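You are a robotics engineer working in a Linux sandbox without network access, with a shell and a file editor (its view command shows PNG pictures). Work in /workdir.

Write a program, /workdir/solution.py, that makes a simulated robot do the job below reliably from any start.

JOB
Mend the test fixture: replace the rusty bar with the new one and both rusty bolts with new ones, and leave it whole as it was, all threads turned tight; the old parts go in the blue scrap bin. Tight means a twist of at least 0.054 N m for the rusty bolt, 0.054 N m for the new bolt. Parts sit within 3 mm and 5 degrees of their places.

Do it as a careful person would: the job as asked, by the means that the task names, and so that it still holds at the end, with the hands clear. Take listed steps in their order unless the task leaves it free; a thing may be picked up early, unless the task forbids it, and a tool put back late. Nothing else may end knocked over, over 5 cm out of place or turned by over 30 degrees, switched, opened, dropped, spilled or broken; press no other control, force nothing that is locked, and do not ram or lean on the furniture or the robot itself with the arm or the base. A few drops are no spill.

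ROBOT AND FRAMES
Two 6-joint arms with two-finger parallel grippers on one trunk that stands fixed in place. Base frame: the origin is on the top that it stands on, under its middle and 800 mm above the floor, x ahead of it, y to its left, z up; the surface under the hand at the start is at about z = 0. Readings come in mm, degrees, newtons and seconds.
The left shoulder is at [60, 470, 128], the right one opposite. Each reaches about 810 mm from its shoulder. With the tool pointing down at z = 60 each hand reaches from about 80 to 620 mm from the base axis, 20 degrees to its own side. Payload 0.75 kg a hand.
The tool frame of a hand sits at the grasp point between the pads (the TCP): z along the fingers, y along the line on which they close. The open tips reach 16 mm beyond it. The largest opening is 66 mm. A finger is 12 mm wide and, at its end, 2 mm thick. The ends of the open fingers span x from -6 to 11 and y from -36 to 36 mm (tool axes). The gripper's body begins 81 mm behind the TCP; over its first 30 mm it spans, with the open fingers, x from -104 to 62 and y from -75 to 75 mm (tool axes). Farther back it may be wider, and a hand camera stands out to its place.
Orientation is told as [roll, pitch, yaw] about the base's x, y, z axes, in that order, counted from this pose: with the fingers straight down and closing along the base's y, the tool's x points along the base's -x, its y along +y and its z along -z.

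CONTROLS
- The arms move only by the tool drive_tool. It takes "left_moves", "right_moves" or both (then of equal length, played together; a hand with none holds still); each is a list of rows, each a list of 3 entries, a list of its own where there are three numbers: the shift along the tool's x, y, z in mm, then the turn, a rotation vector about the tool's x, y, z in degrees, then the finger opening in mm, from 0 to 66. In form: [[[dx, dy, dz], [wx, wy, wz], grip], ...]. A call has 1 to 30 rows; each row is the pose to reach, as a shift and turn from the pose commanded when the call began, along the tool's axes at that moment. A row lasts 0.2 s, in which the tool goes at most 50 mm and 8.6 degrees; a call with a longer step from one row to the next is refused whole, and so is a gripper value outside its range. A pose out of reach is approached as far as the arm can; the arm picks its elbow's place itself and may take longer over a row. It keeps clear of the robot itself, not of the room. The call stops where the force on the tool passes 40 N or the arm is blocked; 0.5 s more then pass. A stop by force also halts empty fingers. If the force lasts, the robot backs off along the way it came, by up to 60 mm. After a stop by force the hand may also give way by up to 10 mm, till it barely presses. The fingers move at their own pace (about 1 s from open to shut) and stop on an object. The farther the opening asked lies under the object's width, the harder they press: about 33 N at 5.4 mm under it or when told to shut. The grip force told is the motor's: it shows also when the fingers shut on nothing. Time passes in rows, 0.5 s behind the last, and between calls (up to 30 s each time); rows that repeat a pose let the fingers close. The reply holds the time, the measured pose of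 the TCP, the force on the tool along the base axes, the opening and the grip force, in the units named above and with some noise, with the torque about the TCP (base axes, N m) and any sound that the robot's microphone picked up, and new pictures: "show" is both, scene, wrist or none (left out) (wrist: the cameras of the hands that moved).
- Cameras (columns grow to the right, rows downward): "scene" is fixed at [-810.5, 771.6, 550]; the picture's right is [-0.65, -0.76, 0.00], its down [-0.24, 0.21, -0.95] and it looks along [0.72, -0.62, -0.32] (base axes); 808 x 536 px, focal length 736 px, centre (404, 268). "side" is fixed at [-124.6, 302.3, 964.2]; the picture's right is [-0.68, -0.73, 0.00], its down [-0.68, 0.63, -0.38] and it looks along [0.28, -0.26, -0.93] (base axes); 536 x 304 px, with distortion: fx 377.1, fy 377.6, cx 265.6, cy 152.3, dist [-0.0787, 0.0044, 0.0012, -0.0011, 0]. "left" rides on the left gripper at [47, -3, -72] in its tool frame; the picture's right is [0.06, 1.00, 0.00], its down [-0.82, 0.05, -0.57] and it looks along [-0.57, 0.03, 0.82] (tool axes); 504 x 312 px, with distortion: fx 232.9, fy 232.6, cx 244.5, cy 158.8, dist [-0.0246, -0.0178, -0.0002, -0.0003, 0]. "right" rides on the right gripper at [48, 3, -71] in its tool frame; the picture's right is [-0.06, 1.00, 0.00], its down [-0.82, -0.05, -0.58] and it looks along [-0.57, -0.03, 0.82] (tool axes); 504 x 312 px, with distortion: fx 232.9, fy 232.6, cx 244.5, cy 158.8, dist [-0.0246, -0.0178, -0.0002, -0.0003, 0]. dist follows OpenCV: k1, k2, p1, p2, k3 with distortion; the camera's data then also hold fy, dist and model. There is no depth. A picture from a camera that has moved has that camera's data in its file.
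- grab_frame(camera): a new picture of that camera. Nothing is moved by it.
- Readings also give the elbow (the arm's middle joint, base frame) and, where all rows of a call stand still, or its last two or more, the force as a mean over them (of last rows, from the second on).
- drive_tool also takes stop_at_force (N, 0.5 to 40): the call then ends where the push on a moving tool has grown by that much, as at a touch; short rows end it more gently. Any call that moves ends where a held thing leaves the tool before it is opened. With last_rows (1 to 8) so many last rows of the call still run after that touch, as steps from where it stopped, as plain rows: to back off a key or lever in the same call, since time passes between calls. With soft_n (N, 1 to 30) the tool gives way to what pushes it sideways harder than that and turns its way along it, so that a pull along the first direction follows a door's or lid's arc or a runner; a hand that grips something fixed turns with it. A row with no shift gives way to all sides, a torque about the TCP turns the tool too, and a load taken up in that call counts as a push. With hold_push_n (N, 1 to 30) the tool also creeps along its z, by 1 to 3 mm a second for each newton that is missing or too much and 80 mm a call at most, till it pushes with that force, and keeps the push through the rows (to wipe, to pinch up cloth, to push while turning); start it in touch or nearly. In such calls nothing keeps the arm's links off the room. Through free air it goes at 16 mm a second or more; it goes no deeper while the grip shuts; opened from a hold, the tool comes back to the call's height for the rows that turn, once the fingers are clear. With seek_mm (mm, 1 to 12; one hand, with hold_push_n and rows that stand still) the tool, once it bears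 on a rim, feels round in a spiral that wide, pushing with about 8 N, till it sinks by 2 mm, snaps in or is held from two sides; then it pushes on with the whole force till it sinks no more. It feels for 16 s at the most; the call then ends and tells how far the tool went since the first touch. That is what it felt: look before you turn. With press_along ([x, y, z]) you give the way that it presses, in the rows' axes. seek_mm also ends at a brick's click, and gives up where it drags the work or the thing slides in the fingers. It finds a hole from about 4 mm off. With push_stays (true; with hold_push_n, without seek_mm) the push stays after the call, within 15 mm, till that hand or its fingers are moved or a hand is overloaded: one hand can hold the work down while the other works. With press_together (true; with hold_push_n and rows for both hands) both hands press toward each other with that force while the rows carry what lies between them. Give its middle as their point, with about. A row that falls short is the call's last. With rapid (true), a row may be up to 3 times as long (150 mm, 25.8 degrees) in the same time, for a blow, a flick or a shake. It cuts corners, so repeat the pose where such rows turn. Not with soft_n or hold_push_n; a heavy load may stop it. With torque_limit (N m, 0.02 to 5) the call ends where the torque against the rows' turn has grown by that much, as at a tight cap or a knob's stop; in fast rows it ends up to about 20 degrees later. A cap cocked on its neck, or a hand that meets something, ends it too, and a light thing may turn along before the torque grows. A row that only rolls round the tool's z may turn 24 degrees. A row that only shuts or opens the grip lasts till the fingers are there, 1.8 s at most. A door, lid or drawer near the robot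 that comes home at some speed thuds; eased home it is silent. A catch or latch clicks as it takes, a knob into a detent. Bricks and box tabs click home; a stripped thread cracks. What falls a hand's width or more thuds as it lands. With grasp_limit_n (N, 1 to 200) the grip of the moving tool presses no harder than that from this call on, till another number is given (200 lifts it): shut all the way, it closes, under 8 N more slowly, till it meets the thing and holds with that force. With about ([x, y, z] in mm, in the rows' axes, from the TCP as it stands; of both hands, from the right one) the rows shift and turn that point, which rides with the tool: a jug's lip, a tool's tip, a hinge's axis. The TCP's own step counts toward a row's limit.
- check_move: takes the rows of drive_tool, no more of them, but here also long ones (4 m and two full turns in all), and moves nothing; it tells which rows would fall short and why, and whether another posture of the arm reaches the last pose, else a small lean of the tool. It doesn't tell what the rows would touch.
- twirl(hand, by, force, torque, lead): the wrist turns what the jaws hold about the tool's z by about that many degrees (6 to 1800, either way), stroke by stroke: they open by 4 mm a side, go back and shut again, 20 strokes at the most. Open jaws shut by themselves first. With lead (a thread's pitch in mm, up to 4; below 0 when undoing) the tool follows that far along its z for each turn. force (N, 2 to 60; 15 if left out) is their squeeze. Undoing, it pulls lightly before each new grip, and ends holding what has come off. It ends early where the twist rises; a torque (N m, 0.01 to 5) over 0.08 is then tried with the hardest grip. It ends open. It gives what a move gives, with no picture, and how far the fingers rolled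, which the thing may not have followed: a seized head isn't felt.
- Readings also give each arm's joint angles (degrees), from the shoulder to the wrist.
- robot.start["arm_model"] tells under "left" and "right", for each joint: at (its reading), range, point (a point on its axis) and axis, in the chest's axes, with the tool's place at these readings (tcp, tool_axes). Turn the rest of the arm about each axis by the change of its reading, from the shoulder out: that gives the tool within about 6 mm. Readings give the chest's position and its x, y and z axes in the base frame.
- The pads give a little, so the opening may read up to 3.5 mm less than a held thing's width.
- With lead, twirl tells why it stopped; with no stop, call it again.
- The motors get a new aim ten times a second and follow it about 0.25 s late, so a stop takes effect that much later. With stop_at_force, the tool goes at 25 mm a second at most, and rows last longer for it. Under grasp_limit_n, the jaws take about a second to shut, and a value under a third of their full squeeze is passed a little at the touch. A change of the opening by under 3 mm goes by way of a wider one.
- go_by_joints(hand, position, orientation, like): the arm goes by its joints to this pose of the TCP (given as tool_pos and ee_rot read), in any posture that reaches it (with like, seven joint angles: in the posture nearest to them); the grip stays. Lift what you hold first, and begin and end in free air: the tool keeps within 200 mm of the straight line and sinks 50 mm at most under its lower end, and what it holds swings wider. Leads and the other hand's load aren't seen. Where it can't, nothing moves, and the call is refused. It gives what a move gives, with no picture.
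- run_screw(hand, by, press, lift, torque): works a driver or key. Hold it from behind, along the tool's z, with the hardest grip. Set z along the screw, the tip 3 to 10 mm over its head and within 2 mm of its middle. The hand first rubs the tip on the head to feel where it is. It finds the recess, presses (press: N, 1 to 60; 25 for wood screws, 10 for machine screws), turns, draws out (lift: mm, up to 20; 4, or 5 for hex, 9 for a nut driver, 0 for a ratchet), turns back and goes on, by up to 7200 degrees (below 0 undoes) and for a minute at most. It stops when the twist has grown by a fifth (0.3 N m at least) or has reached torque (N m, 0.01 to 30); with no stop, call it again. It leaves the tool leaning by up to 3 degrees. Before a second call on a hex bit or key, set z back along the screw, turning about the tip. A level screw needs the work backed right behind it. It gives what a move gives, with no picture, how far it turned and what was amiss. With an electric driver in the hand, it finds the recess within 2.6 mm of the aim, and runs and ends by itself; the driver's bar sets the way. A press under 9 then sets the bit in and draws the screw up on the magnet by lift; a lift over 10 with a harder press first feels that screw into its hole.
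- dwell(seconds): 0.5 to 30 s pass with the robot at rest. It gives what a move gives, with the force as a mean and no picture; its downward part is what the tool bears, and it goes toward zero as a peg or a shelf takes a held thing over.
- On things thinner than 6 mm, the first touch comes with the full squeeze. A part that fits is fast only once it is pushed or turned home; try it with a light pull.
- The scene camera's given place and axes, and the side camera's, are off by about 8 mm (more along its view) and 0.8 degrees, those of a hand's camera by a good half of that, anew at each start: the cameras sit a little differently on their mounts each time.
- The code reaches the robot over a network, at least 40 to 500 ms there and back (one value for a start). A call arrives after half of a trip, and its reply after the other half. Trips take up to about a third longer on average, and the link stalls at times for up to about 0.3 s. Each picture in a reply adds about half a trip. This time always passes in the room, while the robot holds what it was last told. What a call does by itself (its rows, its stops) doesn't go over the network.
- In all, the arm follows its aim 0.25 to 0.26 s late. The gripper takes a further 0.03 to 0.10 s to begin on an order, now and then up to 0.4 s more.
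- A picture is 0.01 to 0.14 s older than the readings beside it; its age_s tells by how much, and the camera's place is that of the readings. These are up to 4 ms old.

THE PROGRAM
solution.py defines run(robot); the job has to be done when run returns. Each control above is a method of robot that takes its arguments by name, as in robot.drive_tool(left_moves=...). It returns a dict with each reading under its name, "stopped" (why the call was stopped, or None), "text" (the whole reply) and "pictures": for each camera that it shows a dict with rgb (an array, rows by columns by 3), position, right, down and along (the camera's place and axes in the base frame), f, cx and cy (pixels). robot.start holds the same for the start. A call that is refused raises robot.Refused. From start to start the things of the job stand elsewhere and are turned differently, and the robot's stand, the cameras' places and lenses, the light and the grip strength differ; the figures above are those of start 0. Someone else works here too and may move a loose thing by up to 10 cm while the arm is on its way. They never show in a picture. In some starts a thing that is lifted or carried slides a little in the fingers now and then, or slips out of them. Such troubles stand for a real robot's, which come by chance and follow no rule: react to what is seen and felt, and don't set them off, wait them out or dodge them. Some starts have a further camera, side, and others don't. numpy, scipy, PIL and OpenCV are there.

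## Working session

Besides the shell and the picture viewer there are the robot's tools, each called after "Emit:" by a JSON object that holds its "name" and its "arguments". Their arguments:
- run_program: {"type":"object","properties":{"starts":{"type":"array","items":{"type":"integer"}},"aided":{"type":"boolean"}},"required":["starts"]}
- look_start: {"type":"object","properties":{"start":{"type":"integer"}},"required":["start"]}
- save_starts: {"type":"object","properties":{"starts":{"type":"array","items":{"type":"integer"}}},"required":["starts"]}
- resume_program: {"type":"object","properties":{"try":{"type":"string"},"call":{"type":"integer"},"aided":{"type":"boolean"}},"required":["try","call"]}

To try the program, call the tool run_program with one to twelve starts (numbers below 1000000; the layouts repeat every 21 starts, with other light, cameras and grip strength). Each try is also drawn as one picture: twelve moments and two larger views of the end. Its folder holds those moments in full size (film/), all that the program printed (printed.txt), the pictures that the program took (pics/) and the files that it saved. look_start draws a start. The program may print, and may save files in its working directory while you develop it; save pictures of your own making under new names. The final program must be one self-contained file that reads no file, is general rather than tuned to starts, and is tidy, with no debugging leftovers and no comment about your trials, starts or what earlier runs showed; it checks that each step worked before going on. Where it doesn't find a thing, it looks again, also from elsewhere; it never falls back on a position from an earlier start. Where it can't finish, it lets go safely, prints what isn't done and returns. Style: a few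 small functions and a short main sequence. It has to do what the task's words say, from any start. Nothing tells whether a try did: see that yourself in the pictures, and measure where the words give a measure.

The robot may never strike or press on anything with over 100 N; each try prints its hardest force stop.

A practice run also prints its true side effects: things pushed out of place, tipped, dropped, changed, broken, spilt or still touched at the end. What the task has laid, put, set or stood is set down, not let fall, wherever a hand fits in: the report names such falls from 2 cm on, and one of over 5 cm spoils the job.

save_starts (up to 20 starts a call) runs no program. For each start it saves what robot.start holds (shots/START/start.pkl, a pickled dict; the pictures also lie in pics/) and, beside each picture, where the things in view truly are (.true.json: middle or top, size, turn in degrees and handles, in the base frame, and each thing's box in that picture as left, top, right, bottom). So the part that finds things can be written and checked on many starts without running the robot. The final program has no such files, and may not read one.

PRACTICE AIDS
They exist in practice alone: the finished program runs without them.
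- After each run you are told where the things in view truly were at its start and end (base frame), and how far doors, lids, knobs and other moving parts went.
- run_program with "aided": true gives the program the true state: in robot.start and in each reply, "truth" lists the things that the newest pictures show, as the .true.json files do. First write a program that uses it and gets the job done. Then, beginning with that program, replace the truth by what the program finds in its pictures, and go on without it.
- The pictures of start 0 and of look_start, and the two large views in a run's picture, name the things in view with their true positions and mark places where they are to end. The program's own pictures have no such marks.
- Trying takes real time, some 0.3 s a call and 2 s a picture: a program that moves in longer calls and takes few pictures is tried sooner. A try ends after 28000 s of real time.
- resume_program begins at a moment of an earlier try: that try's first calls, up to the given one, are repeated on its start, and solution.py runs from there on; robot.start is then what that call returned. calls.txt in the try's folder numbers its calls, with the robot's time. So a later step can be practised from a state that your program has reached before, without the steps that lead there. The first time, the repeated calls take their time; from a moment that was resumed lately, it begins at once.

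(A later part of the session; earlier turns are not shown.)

```bash
cd /workdir; ls; wc -l src/*; cat src/a_geom* src/b_models* src/c_view* src/d_belief*
```

```text
dev
pics
runs
shots
solution.py
src
start0
tmp
  159 src/a_geom.py
   54 src/b_models.py
  157 src/c_view.py
   87 src/d_belief.py
  215 src/e_arm.py
   90 src/f_plan.py
  126 src/g_bench.py
  119 src/g_find.py
  262 src/h_job.py
  170 src/i_bolts.py
   69 src/j_main.py
 1508 total
import copy
import functools
import itertools
import operator
from types import SimpleNamespace

import cv2
import numpy as np
from scipy.spatial import ConvexHull
from scipy.spatial.transform import Rotation

# ---------------------------------------------------------------- poses

UP = np.array([0.0, 0.0, 1.0])
DOWN_POSE = np.diag([-1.0, 1.0, -1.0])
inv, norm, first = np.linalg.inv, np.linalg.norm, operator.itemgetter(0)


def unit(v):
    return v / norm(v, axis=-1, keepdims=True)


def rot(vector):
    """Rotation matrix of a rotation vector in degrees."""
    return cv2.Rodrigues(np.radians(np.array(vector, float)))[0]


def rotvec(R):
    return Rotation.from_matrix(R[:3, :3]).as_rotvec(degrees=True)


def pose(p=(0, 0, 0), R=np.eye(3)):
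    T = np.eye(4)
    T[:3, :3], T[:3, 3] = R, p
    return T


def flat(x, y, z, yaw):
    return pose((x, y, z), rot((0, 0, yaw)))


def rolled(angle):
    return pose(R=rot((0, angle, 0)))


def raised(T, height):
    return pose((0, 0, height)) @ T


def facing(yaw, pitch=0):
    """The tool's orientation with its camera looking toward yaw, the fingers leaning that way by pitch."""
    return rot((0, 0, yaw)) @ rot((0, -pitch, 0)) @ DOWN_POSE


def nudge(T, v):
    """T shifted by v[:3] and turned in place by v[3:], both in its parent's axes."""
    return pose(T[:3, 3] + v[:3], rot(v[3:6]) @ T[:3, :3])


def grid(x=(0,), y=(0,), z=(0,), pitch=(0,), yaw=(0,)):
    """Nudges by all these shifts and turns."""
    return np.array(list(itertools.product(x, y, z, (0,), pitch, yaw)), float)


def steps(reach, step):
    return np.linspace(-reach, reach, 2 * round(reach / step) + 1)


def around(reach, yaw=(0,), z=(0,)):
    return grid(steps(reach, 1.5), steps(reach, 1.5), z, yaw=yaw)


def gap(A, B):
    """The nudge that takes B to A."""
    return np.r_[A[:3, 3] - B[:3, 3], rotvec(A[:3, :3] @ B[:3, :3].T)]


def apply(T, X):
    return np.asarray(X, float) @ T[:3, :3].T + T[:3, 3]


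def heading(v):
    return np.degrees(np.arctan2(v[1], v[0]))


def ramp(x, low, high):
    return np.clip((x - low) / (high - low), 0, 1)


def wrap(angle, period=360):
    return (angle + period / 2) % period - period / 2


def angle_between(a, b):
    return np.degrees(np.arccos(np.clip(unit(a) @ unit(b), -1, 1)))


# ---------------------------------------------------------------- shapes

class Solid:
    """A convex piece of a thing; its kind tells how its outline looks."""

    def __init__(self, points, kind):
        self.points, self.kind = np.asarray(points, float), kind
        hull = ConvexHull(self.points)
        self.faces, self.middle = hull.equations, self.points.mean(0)
        self.planes = np.unique(hull.equations.round(6), axis=0)
        face, corner = np.nonzero(hull.neighbors > np.arange(len(self.faces))[:, None])
        self.sides = np.c_[face, hull.neighbors[face, corner]]
        self.ends = self.points[np.c_[hull.simplices[face, (corner + 1) % 3],
                                      hull.simplices[face, (corner + 2) % 3]]]

    def moved(self, T):
        other = copy.copy(self)
        other.points, other.middle, other.ends = (apply(T, X) for X in (self.points, self.middle, self.ends))
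        other.faces, other.planes = self.faces @ inv(T), self.planes @ inv(T)
        return other

    def hit(self, eye, rays):
        """How far along each ray the piece is met; inf where it is missed."""
        slope = rays @ self.planes[:, :3].T
        t = -(self.planes[:, :3] @ eye + self.planes[:, 3]) / np.where(slope == 0, 1e-12, slope)
        near, far = np.where(slope < 0, t, 0).max(1), np.where(slope >= 0, t, np.inf).min(1)
        return np.where(near < far, near, np.inf)

    def rim(self, eye, step):
        """Points on the outline seen from eye, each with its way along and its way out."""
        front = self.faces[:, :3] @ eye + self.faces[:, 3] > 0
        a, b = self.ends[front[self.sides[:, 0]] != front[self.sides[:, 1]]].transpose(1, 0, 2)
        count = np.maximum(1, np.round(norm(np.cross(b - a, unit(a - eye)), axis=1) / step)).astype(int)
        edge = np.repeat(np.arange(len(a)), count)
        share = (np.arange(len(edge)) - (np.cumsum(count) - count)[edge] + 0.5) / count[edge]
        X, along = a[edge] + (b - a)[edge] * share[:, None], unit(b - a)[edge]
        out = unit(np.cross(along, X - eye))
        return X, along, out * np.sign(((X - self.middle) * out).sum(1))[:, None]

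    def depth(self, X):
        """How deep each point lies inside; below zero it is outside."""
        return -(X @ self.planes[:, :3].T + self.planes[:, 3]).max(-1)

    def wire(self):
        """Points along the edges."""
        return np.linspace(self.ends[:, 0], self.ends[:, 1], 7).reshape(-1, 3)


def block(half_x, half_y, z0, z1, kind, x=0, y=0, bevel=0):
    half, middle = np.array([half_x, half_y, (z1 - z0) / 2]), (x, y, (z0 + z1) / 2)
    corners = [middle + (half - cut) * signs for signs in itertools.product((-1, 1), repeat=3) for cut in bevel * (1 - np.eye(3))]
    return Solid(np.unique(corners, axis=0), kind)


def post(radius, z0, z1, kind, x=0, y=0, sides=16):
    a = np.arange(sides) * 2 * np.pi / sides
    return Solid([(x + radius * c, y + radius * s, z) for c, s in zip(np.cos(a), np.sin(a))
                  for z in (z0, z1)], kind)


def prism(xs, profile, kind):
    return Solid([(x, y, z) for x in xs for y, z in profile], kind)
# ---------------------------------------------------------------- the parts, each in its own frame

HOLES = (-28, 28)
SEAT = flat(0, 0, 63, 0)     # the bar's place on the fixture
BAR_HALF = 13                # from the bar's middle to its foot and to the tops of its bosses
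BAR_TOP = 64                 # the height of the seated bar's top between its bosses
PITCH = 1.5                  # of the bolts' thread
HOME, LOOSE = 79.5, 87       # the height of a head's middle with the bolt screwed home, and with it just stuck in
TIP, HEAD = 37.5, 3.5        # from the middle of a bolt's head to its tip and to the head's faces
PAD = np.array([4, 0, 11])   # where the pads bear, in the tool's frame

FIXTURE = [block(45, 85, 0, 16, "plate"), block(22.5, 52, 16, 50, "dark")]
FIXTURE += [block(17, 3.5, 50, 54, "dark", 0, y) for y in (-47, 47)]
FIXTURE += [post(8, 50, 50.1, "insert", 0, y) for y in HOLES]
FIXTURE += [post(2.3, 22.2, 22.3, "socket", x, y, 8) for x in (-32.2, 32.2) for y in (-70.8, 70.8)]
HEAD_TOP = [post(9.81, HEAD - 0.1, HEAD, "steel", sides=6)]
BIN = [block(51.5, 52, 0, 3, "blue", 0, 3), block(50, 1.5, 0, 76, "blue", 0, 56.3), block(51.7, 6.8, 61, 76, "blue", 0, 61.8)]
BIN += [prism(xs, [(-52, 0), (57.8, 0), (-68.6, 34.3), (-58.7, 76), (57.8, 76)], "blue") for xs in ((-51.7, -46), (46, 51.7))]
BIN += [prism((-50, 50), [(-52, 0), (-47, 0), (-68.6, 34.3), (-66, 34.3)], "blue")]
WORK_AREA = block(100, 350, -1, 0, "bench", 120)
TRUNK = [post(48, 0, 105, "trunk"), Solid([*post(26, 105, 106, "").points, *block(60, 90, 500, 501, "", -90).points], "trunk")]
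SURROUNDINGS = TRUNK + [post(78, -50, 190, "shoulder", 60, y) for y in (-470, 470)] + [block(900, 900, -90, -4, "bench")]
SURROUNDINGS += [Solid([(x, y, z) for y in (-130, 500) for x, z in ((228, 0), (393, 265), (450, 0))], "far side")]


def bar_shape(kind):
    return ([block(13, 42, -BAR_HALF, 1, kind, bevel=0.7)] + [post(8, 1, BAR_HALF, kind, 0, y) for y in HOLES]
            + [post(5.5, BAR_HALF, BAR_HALF + 0.1, "socket", 0, y, 12) for y in HOLES])


def bolt_shape(shank, head):
    return [post(5, -TIP, -HEAD, shank), post(9.81, -HEAD, HEAD, head, sides=6)]


def both_fingers(opening, *parts):
    return [Solid((np.array(part) + (0, opening / 2, 0)) * (1, side, 1), "dark") for part in parts for side in (-1, 1)]


def fingers(opening):
    """The fingers as their own hand's camera sees them: the two ends, then the two roots."""
    return both_fingers(
        opening,
        [(9.2, 0, 17), (9.2, 1, 17.2), (-0.6, 0, 16.2), (-0.6, 2, 16), (16.4, 17.8, -20), (16, 3.5, -20),
         (-17.6, 4.6, -30), (-17, 20, -30)],
        [(17, 3.5, -20), (-17.6, 4.6, -30), (22, 22, -22), (22, 60, -30), (-17, 60, -30), (27, 5, -45),
         (27, 60, -45), (-26, 6, -55), (-26, 60, -55), (20, 5, -62), (20, 60, -62)])


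def hand(opening):
    """The room that the whole hand takes up."""
    finger = [(x, y, z) for xs, ys, z in (((-1, 9), (0, 2), 17), ((-27, 26), (0, 36), -62)) for x in xs for y in ys]
    mount = [(x, y, z) for x, z in ((-30, -95), (-104, -100), (-118, -125), (-100, -150), (30, -200)) for y in (-27, 27)]
    return both_fingers(opening, finger) + [block(32, 73, -111, -62, "hand"), block(20, 22, -100, -62, "hand", 42),
                                            Solid(mount, "hand")]
# ---------------------------------------------------------------- pictures

# How the colour changes from inside a kind of piece to outside it (weights of R, G, B).
LOOKS = {"dark": (0.33, 0.33, 0.33), "socket": (0.33, 0.33, 0.33), "insert": (-0.33, -0.33, -0.33),
         "rust": (-2.0, 2.0, 0.0), "brass": (-0.5, -0.7, 1.2), "blue": (0.4, 0.4, -0.8),
         "steel": (0.0, 0.0, 0.0), "thread": (0.0, 0.0, 0.0)}


def told_camera(picture):
    axes = np.array([picture[k] for k in ("right", "down", "along")]).T
    return pose(picture["position"], Rotation.from_matrix(axes).as_matrix())


class View:
    """A picture with its lens; place(change) gives its camera's pose as its owner is corrected."""

    def __init__(self, picture, owner, place):
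        self.rgb, self.owner, self.place = picture["rgb"].astype(np.float32), owner, place
        self.focal = np.array([picture["f"], picture.get("fy", picture["f"])])
        self.centre = np.array([picture["cx"], picture["cy"]])
        self.dist = np.array(picture.get("dist", np.zeros(5)), float)
        self.hide([])

    @property
    def camera(self):
        return self.place(np.zeros(6))

    def pixels(self, X, camera=None):
        camera = self.camera if camera is None else camera
        local = (X - camera[:3, 3]) @ camera[:3, :3]
        xy = local[..., :2] / np.maximum(local[..., 2:], 1.0)
        r2 = np.minimum((xy ** 2).sum(-1, keepdims=True), 2.0)
        return xy * (1 + r2 * (self.dist[0] + r2 * self.dist[1])) * self.focal + self.centre

    def rays(self, pixels):
        xy = seen = (np.asarray(pixels, float) - self.centre) / self.focal
        for _ in range(6):
            r2 = (xy ** 2).sum(-1, keepdims=True)
            xy = seen / (1 + r2 * (self.dist[0] + r2 * self.dist[1]))
        return np.concatenate([xy, np.ones_like(r2)], -1) @ self.camera[:3, :3].T

    def on_level(self, pixels, z):
        rays, eye = self.rays(pixels), self.camera[:3, 3]
        return eye + rays * (z - eye[2]) / np.minimum(rays[..., 2:], -1e-3)

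    def at(self, image, pixels):
        u = np.clip(pixels + 0.5, 0, np.array(self.clear.shape[::-1]) - 1).astype(int)
        return image[u[..., 1], u[..., 0]]

    def mask(self, solids, camera=None, grow=0):
        mask = np.zeros_like(self.clear)
        for solid in solids:
            corners = np.clip(self.pixels(solid.points, camera), -5000, 5000)
            cv2.fillConvexPoly(mask, cv2.convexHull(np.round(corners).astype(np.int32)), 1)
        return cv2.dilate(mask, np.ones((2 * grow + 1,) * 2, np.uint8))

    def hide(self, solids, camera=None):
        """Marks all of the picture as clear but its border and these pieces."""
        self.clear = np.pad(np.ones(np.subtract(self.rgb.shape[:2], 4), np.uint8), 2)
        self.clear &= 1 - self.mask(solids, camera, 3)

    def tint(self, kind):
        return self.tints.get(kind, self.clear)

    def tints(self):
        """How well each pixel has the colour of each kind of piece, from 0 to 1."""
        r, g, b = np.log((cv2.GaussianBlur(self.rgb, (0, 0), 0.7) + 8) / (self.owner.white + 8)).transpose(2, 0, 1)
        red, yellow, light = r - g, g - b, (r + g + b) / 3
        rust = ramp(red, 0.18, 0.36) * ramp(red - 0.6 * yellow, 0, 0.15)
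        brass = ramp(yellow, 0.15, 0.4) * ramp(red - 0.6 * yellow, 0.1, -0.05)
        blue = ramp(-yellow, 0.3, 0.6)
        steel = 1 - np.maximum.reduce([rust, brass, blue])
        return {"rust": rust, "brass": brass, "blue": blue, "steel": steel, "thread": steel * ramp(light, -0.05, -0.3),
                "dark": np.maximum.reduce([ramp(light, -0.9, -1.3) * (1 - blue), rust, brass])}

    def gain(self):
        """How much a step of colour counts at each pixel: more in the shade."""
        return 110 / (cv2.GaussianBlur(self.rgb, (0, 0), 1.5).mean(-1) + 35)

    def slopes(self):
        """Colour slopes: [row, column, colour, (right, down)]."""
        soft = cv2.GaussianBlur(self.rgb, (0, 0), 0.8)
        return np.stack([cv2.Sobel(soft, -1, 1, 0), cv2.Sobel(soft, -1, 0, 1)], -1) * self.gain[..., None, None] / 8


def evenly(normals):
    """Weights for the points of an outline by which each direction counts about the same."""
    return 1 / (np.exp(6 * (normals @ normals.T - 1)).sum(1) + 0.03 * len(normals))


class Outline:
    """The visible outline of a thing's pieces, as a camera placed in the thing's frame sees it."""

    def __init__(self, solids, view, camera, among=()):
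        eye, every = camera[:3, 3], [*solids, *among]
        rims = [solid.rim(eye, 1.25 if solid.kind == "socket" else 2.5) for solid in solids]
        X, along, out = (np.concatenate(part) for part in zip(*rims))
        piece = np.repeat(np.arange(len(solids)), [len(rim[0]) for rim in rims])
        kinds = np.array([solid.kind for solid in every] + ["nothing"])

        def first_hit(offset):
            hits = np.array([solid.hit(eye, X + offset * out - eye) for solid in every])
            return np.where(np.isfinite(hits.min(0)), hits.argmin(0), -1), hits.min(0)

        inside, (outside, how_far), beyond = first_hit(-0.3)[0], first_hit(0.3), first_hit(1.2)[0]
        keep = (inside == piece) & (kinds[outside] != kinds[piece]) & (how_far > 0.97)
        keep &= (kinds[beyond] == kinds[outside]) & np.isin(kinds[piece], list(LOOKS))
        self.view, self.X, self.piece, self.kinds = view, X[keep], piece[keep], kinds[piece[keep]]
        self.u, along, out = (view.pixels((X + 0.1 * way)[keep], camera) for way in (0, along, out))
        across = unit(along - self.u + 1e-9)[:, ::-1] * (1, -1)
        self.normal = across * np.sign(((out - self.u) * across).sum(1))[:, None]
        self.look = np.array([LOOKS[kind] for kind in self.kinds]).reshape(-1, 1, 3)

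    def contrast(self, change):
        """Strength of colour changes [point, place, colour] in the way each point expects them."""
        return np.where(self.look.any(-1), (change * self.look).sum(-1), np.abs(change).max(-1))

    def belongs(self, u):
        """How well the colour just inside the pixels u[point, place] suits each point's piece."""
        inside, tints = u - 2 * self.normal[:, None], np.zeros(u.shape[:2])
        for kind in set(self.kinds):
            tints[self.kinds == kind] = self.view.at(self.view.tint(kind), inside[self.kinds == kind])
        return 0.3 + 0.7 * tints

    def match(self, u):
        """How well each point fits the picture at several places u[point, place], from 0 to 1."""
        slopes = self.view.at(self.view.slopes, u)
        across, along = (self.contrast((slopes * way[:, None, None]).sum(-1))
                         for way in (self.normal, self.normal[:, ::-1] * (1, -1)))
        return np.tanh(np.maximum(across - abs(along), 0) / 7) * self.belongs(u) * self.view.at(self.view.clear, u)

    def snap(self, span):
        """Finds the picture's edge within span pixels of each point. A socket is found as a whole."""
        start, reach = self.u.copy(), np.full((len(self.u), 1), span)
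        offsets = grid(steps(span, 1), steps(span, 1))[:, :2]
        matches = self.match(self.u[:, None] + offsets) * np.exp(-0.15 * (norm(offsets, axis=1) / span) ** 2)
        for piece in set(self.piece[self.kinds == "socket"]):
            start[self.piece == piece] += offsets[matches[self.piece == piece].sum(0).argmax()]
            reach[self.piece == piece] = 1
        s = np.arange(-span - 1.5, span + 1.75, 0.5)
        path = (start[:, None] + self.normal[:, None] * s[:, None]).astype(np.float32)
        colours = cv2.remap(self.view.rgb, path, None, cv2.INTER_LINEAR) if len(path) else np.zeros((0, len(s), 3))
        strength, s, path = self.contrast(colours[:, 4:] - colours[:, :-4]), s[3:-3], path[:, 3:-3]
        before, peak, after = strength[:, :-2], strength[:, 1:-1], strength[:, 2:]
        merit = peak * (peak >= np.maximum(before, after)) * self.belongs(path) * self.view.at(self.view.gain, path)
        best = np.arange(len(path)), (merit * np.exp(-0.5 * (s / reach) ** 2)).argmax(1)
        between = np.clip((before - after) / np.minimum(before - 2 * peak + after, -1e-6), -1, 1)
        self.edge = start + self.normal * (s + 0.25 * between)[best][:, None]
        self.seen = self.view.at(self.view.clear, self.u) * self.view.at(self.view.clear, self.edge) > 0
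        self.weight = self.seen * ramp(merit[best], 4, 20)
        return self

    def misfit(self, camera):
        return ((self.view.pixels(self.X, camera) - self.edge) * self.normal).sum(1) * self.weight
# ---------------------------------------------------------------- estimation

class Body:
    """A thing with its pose: in the room, or in the frame of the arm or the other thing that carries it."""

    def __init__(self, name, solids, T, carrier):
        self.name, self.solids, self.pose, self.carrier = name, solids, T, carrier
        self.width = 17        # between the fingers, for the grasp last chosen; at first that of a bolt's head
        self.hemmed = False    # whether the fingers have found no room beside it
        self.stopover = None   # while it is held: where it must be set down to be taken anew
        self.landing = None    # while it is held: the pose and the carrier that it gets if it drops straight down

    def correct(self, change):
        self.pose = nudge(self.pose, change)

    @property
    def place(self):
        return self.carrier.place @ self.pose if self.carrier else self.pose

    def pieces(self, frame=np.eye(4)):
        T = inv(frame) @ self.place
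        return [solid.moved(T) for solid in self.solids]

    def camera(self, view, shift=np.zeros(6), change=np.zeros(6)):
        """A picture's camera in this thing's frame, were the thing nudged by shift and the arm's joints by change."""
        if self.carrier is view.owner:
            eye = view.owner.mount
        else:
            eye = inv(self.carrier.place) @ view.camera if self.carrier else view.place(change)
        return inv(nudge(self.pose, shift)) @ eye


class Belief:
    """One Gaussian over the errors of all poses and joint readings, six numbers for each member."""

    def __init__(self):
        self.members, self.cov = [], np.zeros((0, 0))

    def add(self, member, spread):
        member.slot = len(self.cov) + np.arange(6)
        self.members.append(member)
        self.cov = np.pad(self.cov, (0, 6))
        return self.loosen(member, spread)

    def reset(self, member, T, carrier=None, spread=0):
        member.pose, member.carrier = T, carrier
        self.cov[member.slot], self.cov[:, member.slot] = 0, 0
        return self.loosen(member, spread)

    def loosen(self, member, spread):
        self.cov[member.slot, member.slot] += np.square(spread) + 1e-6
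        return member

    def fit(self, thing, view, solids, among, shifts):
        """Lays the outline of a thing's pieces on a picture's edges, beginning with the best of these nudges of it.

        Gives the share of the outline that fits, its length in points, and a function that adopts the result."""
        outline = Outline(solids, view, thing.camera(view, shifts.mean(0)), among)
        places = np.stack([view.pixels(outline.X, thing.camera(view, shift)) for shift in shifts], 1)
        shift = shifts[(outline.match(places).sum(0) * (1 - 0.004 * norm(shifts - shifts.mean(0), axis=1))).argmax()]
        slots = np.r_[thing.slot, view.owner.slot]
        root = np.linalg.cholesky(self.cov[np.ix_(slots, slots)])
        z = np.linalg.solve(root, np.r_[shift, np.zeros(6)])

        def camera(z):
            return thing.camera(view, *np.split(root @ z, 2))

        for span in (5, 3, 2, 2):
            outline = Outline(solids, view, camera(z), among).snap(span)
            trust = min(1.0, 60 / max(1, outline.weight.sum())) / (0.2 * span) ** 2
            for _ in range(3):
                misfit = outline.misfit(camera(z))
                J = np.array([outline.misfit(camera(z + 1e-3 * e)) - misfit for e in np.eye(12)]) / 1e-3
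                weighted = J * trust / (1 + (misfit * 4 / span) ** 2)
                information = weighted @ J.T + np.eye(12)
                z = z - np.linalg.solve(information, weighted @ misfit + z)

        def adopt():
            gain = self.cov[:, slots] @ inv(root).T
            self.cov -= gain @ (np.eye(12) - inv(information)) @ gain.T
            for member in self.members:
                member.correct(gain[member.slot] @ z)

        good = (outline.weight > 0.25) & (abs(outline.misfit(camera(z))) < 0.9 * outline.weight)
        counts = evenly(outline.normal) * outline.seen
        return SimpleNamespace(share=counts @ good / (counts.sum() + 0.2), length=outline.seen.sum(), adopt=adopt,
                               pose=nudge(thing.pose, root[:6] @ z), surprise=norm(z))
```

```bash
cd /workdir; cat src/e_arm* src/f_plan*
```

```text
# ---------------------------------------------------------------- the arms

class Miss(Exception):
    """A step has not worked out."""


def check(stop):
    if stop:
        raise Miss(stop)


class Lag:
    """Learns how far each joint trails its command: by an offset of the whole command, by a drift of its own,
    by its sag under load, and by its friction."""

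    def __init__(self):
        self.value = np.r_[np.zeros(12), 0, 0.8, 0.45, 0, 0.1, 0, np.ones(6)]
        self.cov = np.diag(np.repeat([3.8, 0.6, 0.01, 0.35, 0.25], [3, 3, 6, 6, 6]) ** 2)

    @staticmethod
    def terms(T, J, sense):
        lever, load = np.eye(6), J[2] / 8
        lever[:3, 3:] = np.radians(np.cross(np.eye(3), T[:3, 3] - (150, 0, 150)).T)
        friction = [0.09, 0.11, 0.35, 0.13, 0.14, 0.15] + abs(load) * [0, 0.58, 0.1, 0, 0, 0]
        return np.c_[np.linalg.solve(J, lever), np.eye(6), np.diag(load), np.diag(sense * friction)]

    def learn(self, T, J, sense, lag, moved, pace):
        self.cov[6:12, 6:12] += np.eye(6) * (0.03 ** 2 + 1e-5 * abs(moved).sum())
        self.cov[18:, 18:] += np.diag(0.03 ** 2 + 2e-4 * abs(moved))
        used = sense != 0
        H, noise = self.terms(T, J, sense)[used], np.hypot(0.12, 0.02 * np.minimum(pace, 6))[used]
        doubt = H @ self.cov @ H.T + np.diag(noise ** 2)
        gain, limit = self.cov @ H.T @ inv(doubt), np.maximum(0.8, 2 * np.sqrt(doubt.diagonal()))
        self.value += gain @ np.clip(lag[used] - H @ self.value, -limit, limit)
        self.value[18:] = np.clip(self.value[18:], 0.5, 2)
        self.cov -= gain @ H @ self.cov

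    def restart(self, spread):
        """After a stop the command is where the tool is, to within so many mm."""
        self.value[:12], self.cov[:12], self.cov[:, :12] = 0, 0, 0
        self.cov[:6, :6] = np.diag(np.repeat([spread, spread / 5], 3) ** 2)


class Arm:
    """One arm. It is steered in joint angles, so that each joint's offset and friction can be made up for."""

    JOINTS = [0, 1, 3, 4, 5, 6]

    def __init__(self, robot, side, belief):
        self.robot, self.side, self.belief = robot, side, belief
        self.sign = 1 if side == "left" else -1
        model, chest = robot.start["arm_model"][side], np.array(robot.start["chest position"])
        self.axes, self.points, self.zero, self.limits = (
            np.array(model[key], float)[self.JOINTS] for key in ("axis", "point", "at", "range"))
        self.points += chest
        self.zero_pose = pose(model["tcp"] + chest, Rotation.from_matrix(np.transpose(model["tool_axes"])).as_matrix())
        self.lag, self.offsets, self.white = Lag(), np.array([0, -0.85, 0.8, 0, 0, 0]), None
        belief.add(self, [1.0, 0.5, 0.5, 2.5, 1.3, 3.0])
        self.read(robot.start)
        self.command, self.grip = self.q.copy(), min(66, self.opening)
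        self.mount = inv(self.fk(self.q)[0]) @ told_camera(robot.start["pictures"][side])

    def correct(self, change):
        self.offsets = self.offsets + change

    @property
    def place(self):
        return self.fk(self.q + self.offsets)[0]

    def fk(self, q):
        """The tool's pose at these joint angles, and its Jacobian."""
        T, axes, points = np.eye(4), [], []
        for axis, point, angle in zip(unit(self.axes), self.points, q - self.zero):
            axes.append(T[:3, :3] @ axis)
            points.append(apply(T, point))
            R = rot(axis * angle)
            T = T @ pose(point - R @ point, R)
        T = T @ self.zero_pose
        return T, np.c_[np.radians(np.cross(axes, T[:3, 3] - np.array(points))), axes].T

    def ik(self, target, q):
        """Joint angles near q that give this pose; None where there are none."""
        for _ in range(40):
            T, J = self.fk(q)
            step = np.linalg.solve(J.T @ J + 1e-4 * np.eye(6), J.T @ gap(target, T))
            q = q + step * min(1, 20 / (abs(step).max() + 1e-9))
            if abs(step).max() < 1e-3:
                return wrap(q)

    def read(self, reply):
        """Takes in a reply's readings; the joint angles are made to agree with the tool's pose, which is read finer."""
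        self.reply = reply
        position, angles, joints, self.opening, force, torque = (reply[f"{self.side}_{key}"] for key in (
            "tool_pos", "ee_rot", "joint angles", "opening", "contact_force", "torque"))
        read = pose(position, Rotation.from_euler("xyz", angles, degrees=True).as_matrix() @ DOWN_POSE)
        q = np.array(joints)[self.JOINTS]
        T, J = self.fk(q)
        weighted = J.T * np.repeat([0.06, 0.25], 3)
        self.q = q + np.linalg.solve(weighted @ J + np.eye(6), weighted @ gap(read, T))
        self.force, self.torque = np.array(force), np.array(torque)

    def drive(self, moves, **options):
        """Plays moves of the tool from the pose last commanded. Gives the reason of a stop, or an empty text."""
        rows = [[T[:3, 3].round(3).tolist(), np.round(turn, 3).tolist(), float(self.grip)] for T, turn in moves]
        self.read(self.robot.drive_tool(**{self.side + "_moves": rows}, **options))
        stop = self.reply["stopped"] or "out of reach" * ("out of reach" in self.reply["text"])
        if stop:
            self.command = self.q.copy()
            self.lag.restart(1 if "torque" in stop else 5)
        return stop

    def send(self, path, **options):
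        """Commands these joint angles, one set for each row."""
        for part in (path[k:k + 30] for k in range(0, len(path), 30)):
            moves = [inv(self.fk(self.command)[0]) @ self.fk(q)[0] for q in part]
            stop = self.drive([(T, rotvec(T)) for T in moves], **options)
            if stop:
                return stop
            self.command = np.array(part[-1])
        return ""

    def reach(self, target):
        """Joint angles for a pose that keep away from the joints' ends and the awkward postures, or None."""
        q = self.ik(target, np.array([60.0, 0, 90, 0, 80, 0]))
        if q is not None and (abs(q - self.limits.mean(1)) < np.ptp(self.limits, axis=1) / 2 - 5).all():
            return q if q[1] > -52 and q[2] > 38 and q[4] > 20 and abs(q[3]) < 110 else None

    def line(self, target, speed):
        """Joint angles, one set for each row, that take the tool straight to a pose."""
        start, goal = self.q + self.offsets, self.reach(target)
        goal = self.ik(target, start) if goal is None else goal
        if goal is None:
            raise Miss(f"the {self.side} arm does not reach that far")
        rates = [self.fk(start + (goal - start) * share)[1] @ (goal - start) for share in (0, 0.5, 1)]
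        count = np.ceil(max(max(norm(v[:3]) / (0.2 * speed), norm(v[3:]) / 6.5) for v in rates) + 1e-6)
        path = []
        for share in np.arange(1, count + 1) / count:
            q = start + (goal - start) * share
            point = self.place[:3, 3] * (1 - share) + target[:3, 3] * share
            straight = self.ik(pose(point, self.fk(q)[0][:3, :3]), q)
            path.append(q if straight is None else straight)
        return np.array(path) - self.offsets

    def follow(self, path, learn=True, **options):
        """Moves through these joint angles, leading each joint by its lag, and ends with no strain in the joints."""
        start, turned, sense, rows = self.q, self.q, np.zeros(6), []
        for q in path:
            moving = abs(q - turned) > 0.04
            sense, turned = np.where(moving, np.sign(q - turned), sense), np.where(moving, q, turned)
            rows.append(np.where(sense, q + Lag.terms(*self.fk(q), sense) @ self.lag.value, self.command))
        at_rest = np.where(sense, q + Lag.terms(*self.fk(q), 0 * sense) @ self.lag.value, self.command)
        stop = self.send(rows + rows[-1:] * 2 + [at_rest], **options)
        moved = self.q - start
        self.belief.loosen(self, np.sqrt(abs(moved)) * 0.035 + [0.02, 0.05, 0.05, 0.13, 0.13, 0.13])
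        if learn and not stop:
            self.lag.learn(*self.fk(q), sense, rows[-1] - self.q, moved, abs(moved) / len(path))
        return stop

    def go(self, target, speed=160, learn=True, **options):
        return self.follow(self.line(target, speed), learn, **options)

    def settle(self, target, within=1.0, speed=60, most=np.inf):
        """Goes to a pose and, with the three large joints, makes up for what its position is off, if that is at most so much."""
        stop = self.go(target, speed)
        for _ in range(3):
            miss = gap(target, self.place)[:3]
            stop = stop or "something is in the way" * int(norm(miss) > most)
            if stop or norm(miss / within) < 1:
                break
            stop = self.follow([self.q + np.r_[np.linalg.solve(self.fk(self.q)[1][:3, :3], 0.8 * miss), 0, 0, 0]])
        return stop

    def touch(self, above):
        """Goes to a pose and from there down, step by step, till the fingers rest on something. Gives how far that was."""
        check(self.settle(above, 1.5))
        for _ in range(6):
            sunk = gap(above, self.place)[2]
            check(self.go(raised(above, -sunk - 4), speed=15, learn=False))
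            if gap(above, self.place)[2] < sunk + 1.2:
                break
        return gap(above, self.place)[2]

    def set_grip(self, opening, force=200):
        self.grip = opening
        self.send([self.command], grasp_limit_n=force)
        return self.opening

    def roll(self, angle, **options):
        """Turns the tool about its own axis, once the fingers are where they are told to be."""
        turns = np.linspace(0, angle, int(abs(angle) / 22.5 + 1.999))
        stop = self.drive([(np.eye(4), (0, 0, turn)) for turn in turns], **options)
        if not stop:
            self.command = self.ik(self.fk(self.command)[0] @ flat(0, 0, 0, angle), self.q)
        return stop

    def look(self, hidden=()):
        """Takes a picture, in which the fingers and these pieces in the tool's frame are marked as in the way."""
        q = self.q
        view = View(self.robot.grab_frame(camera=self.side)["pictures"][self.side], self,
                    lambda change: self.fk(q + self.offsets + change)[0] @ self.mount)
        view.hide([*fingers(self.opening), *hidden], self.mount)
        return view

    def calibrate(self, views):
        """Finds where the camera truly sits on the hand, by the open fingers, and how it shows the bench's colour."""
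        colours = np.concatenate([view.rgb[view.mask([WORK_AREA]) & view.clear > 0] for view in views])
        colours = colours[colours[:, 0] > 0.8 * colours[:, 2]]
        self.white = np.median(colours[colours[:, 1] > np.percentile(colours[:, 1], 35)], 0)
        view, parts = copy.copy(views[0]), fingers(66)
        view.rgb, view.clear = np.max([view.rgb for view in views], 0), np.ones_like(view.clear)
        ends = self.belief.add(Body("fingers", parts[:2], np.eye(4), self), [4, 4, 4, 0.5, 0.5, 0.5])
        shifts = grid(steps(13, 1), steps(13, 1), steps(8, 4))
        self.mount = inv(self.belief.fit(ends, view, parts[:2], parts[2:], shifts).pose) @ self.mount
        for view in views:
            view.hide(fingers(66), self.mount)
# ---------------------------------------------------------------- the bench as seen from above

CELL = 1.5
CELLS = np.stack(np.meshgrid(np.arange(-130, 330, CELL), np.arange(-460, 440, CELL)), -1)


def from_above(views, z, evidence, hidden=()):
    """Joins what the pictures tell about each cell at height z; the nearer pictures count more.

    evidence(view, lay) gives that for one picture, where lay(image) lays an image of it out on the cells."""
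    X, total, weights = np.dstack([CELLS, np.full(CELLS.shape[:2], z)]), 0, 0.03
    for view in views:
        pixels = view.pixels(X).astype(np.float32)

        def lay(image):
            return cv2.remap(np.float32(image), pixels, None, cv2.INTER_LINEAR)

        weight = lay(view.clear > view.mask([*TRUNK, *hidden], grow=3)) * (300 / norm(X - view.camera[:3, 3], axis=-1)) ** 5
        total, weights = total + weight * evidence(view, lay), weights + weight
    return np.float32(total / weights)


def stencil(solids, yaw, size=121):
    """The cells that these pieces cover when turned by yaw."""
    covered = np.zeros((size, size), np.uint8)
    for solid in solids:
        corners = (solid.points @ rot((0, 0, yaw)).T)[:, :2] / CELL + size // 2
        cv2.fillConvexPoly(covered, cv2.convexHull(np.round(corners).astype(np.int32)), 1)
    return covered


def peaks(scores, yaws, count, apart):
    """The best places on the bench in a stack of score maps, one map for each yaw."""
    best, found = np.max(scores, 0), []
    for _ in range(count):
        cell = np.unravel_index(best.argmax(), best.shape)
        found.append(flat(*CELLS[cell], 0, yaws[np.argmax([score[cell] for score in scores])]))
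        best[norm(CELLS - CELLS[cell], axis=-1) < apart] = -1
    return found


def by_colour(views, layers, yaws, count, hidden=()):
    """Places where a thing's colours are seen. Each layer is a kind, its height and its pieces."""
    scores = np.zeros((len(yaws), *CELLS.shape[:2]), np.float32)
    for kind, height, solids in layers:
        plan = from_above(views, height, lambda view, lay: 2 * lay(view.tint(kind)) - 1, hidden)
        for score, yaw in zip(scores, yaws):
            inside = stencil(solids, yaw)
            around = cv2.dilate(inside, np.ones((13, 13))) - inside
            score += cv2.filter2D(plan, -1, inside / inside.sum() - around / around.sum())
    return peaks(scores, yaws, count, 40)


def oriented_edges(view, lay):
    """How strong an edge runs through each cell, for twelve ways across it."""
    r, g, b = np.log(lay(view.rgb) + 12).transpose(2, 0, 1)
    image = cv2.GaussianBlur(np.dstack([g, 2.5 * (b - r)]), (0, 0), 0.8)
    dx, dy = cv2.Sobel(image, -1, 1, 0), cv2.Sobel(image, -1, 0, 1)
    strength = np.array([abs(dx * np.cos(a) + dy * np.sin(a)).max(-1) for a in np.radians(np.arange(0, 180, 15, dtype=np.float32))])
    return np.clip((strength - np.roll(strength, 6, 0) * 1.5) / (strength + 0.15), -0.3, 1)


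def by_edges(views, solids, rest, yaws, count, hidden):
    """Places where edges are seen all round the outline that these pieces have from above when posed as rest."""
    edges, scores = from_above(views, rest[2, 3], oriented_edges, hidden), []
    for yaw in yaws:
        covered = cv2.GaussianBlur(np.float32(stencil([solid.moved(rest) for solid in solids], yaw, 61)), (0, 0), 1.2)
        dx, dy = cv2.Sobel(covered, -1, 1, 0), cv2.Sobel(covered, -1, 0, 1)
        rim, way = np.float32(abs(covered - 0.5) < 0.25), np.round(np.degrees(np.arctan2(dy, dx)) / 15) % 12
        rim[rim > 0] = evenly(unit(np.c_[dx[rim > 0], dy[rim > 0]]))
        scores.append(sum(cv2.filter2D(edges[k], -1, rim * (way == k)) for k in range(12)) / rim.sum())
    return [T @ rest for T in peaks(scores, yaws, count, 20)]


def nearest(views, place, count):
    """The nearest of the pictures that have this place in clear view."""
    views = sorted(views, key=lambda view: (-int(view.at(view.clear, view.pixels(place[:3, 3]))), norm(gap(view.camera, place)[:3])))
    return views[:count]


def support(views, solids, among, guess):
    """How well all pictures together show these pieces near a guess of their pose, and where they show them best."""
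    shifts = grid(steps(6, 1.5), steps(6, 1.5), steps(2, 2))[:, :3]
    pieces, total, length = [solid.moved(guess) for solid in solids], 0, 3
    for view in nearest(views, guess, 6):
        outline = Outline(pieces, view, view.camera, among)
        weights = evenly(outline.normal) * (300 / norm(gap(view.camera, guess)[:3])) ** 3
        total += weights @ outline.match(view.pixels(outline.X[:, None] + shifts))
        length += weights @ view.at(view.clear, outline.u)
    return total.max() / length, pose(shifts[total.argmax()] * (1, 1, 0)) @ guess
```

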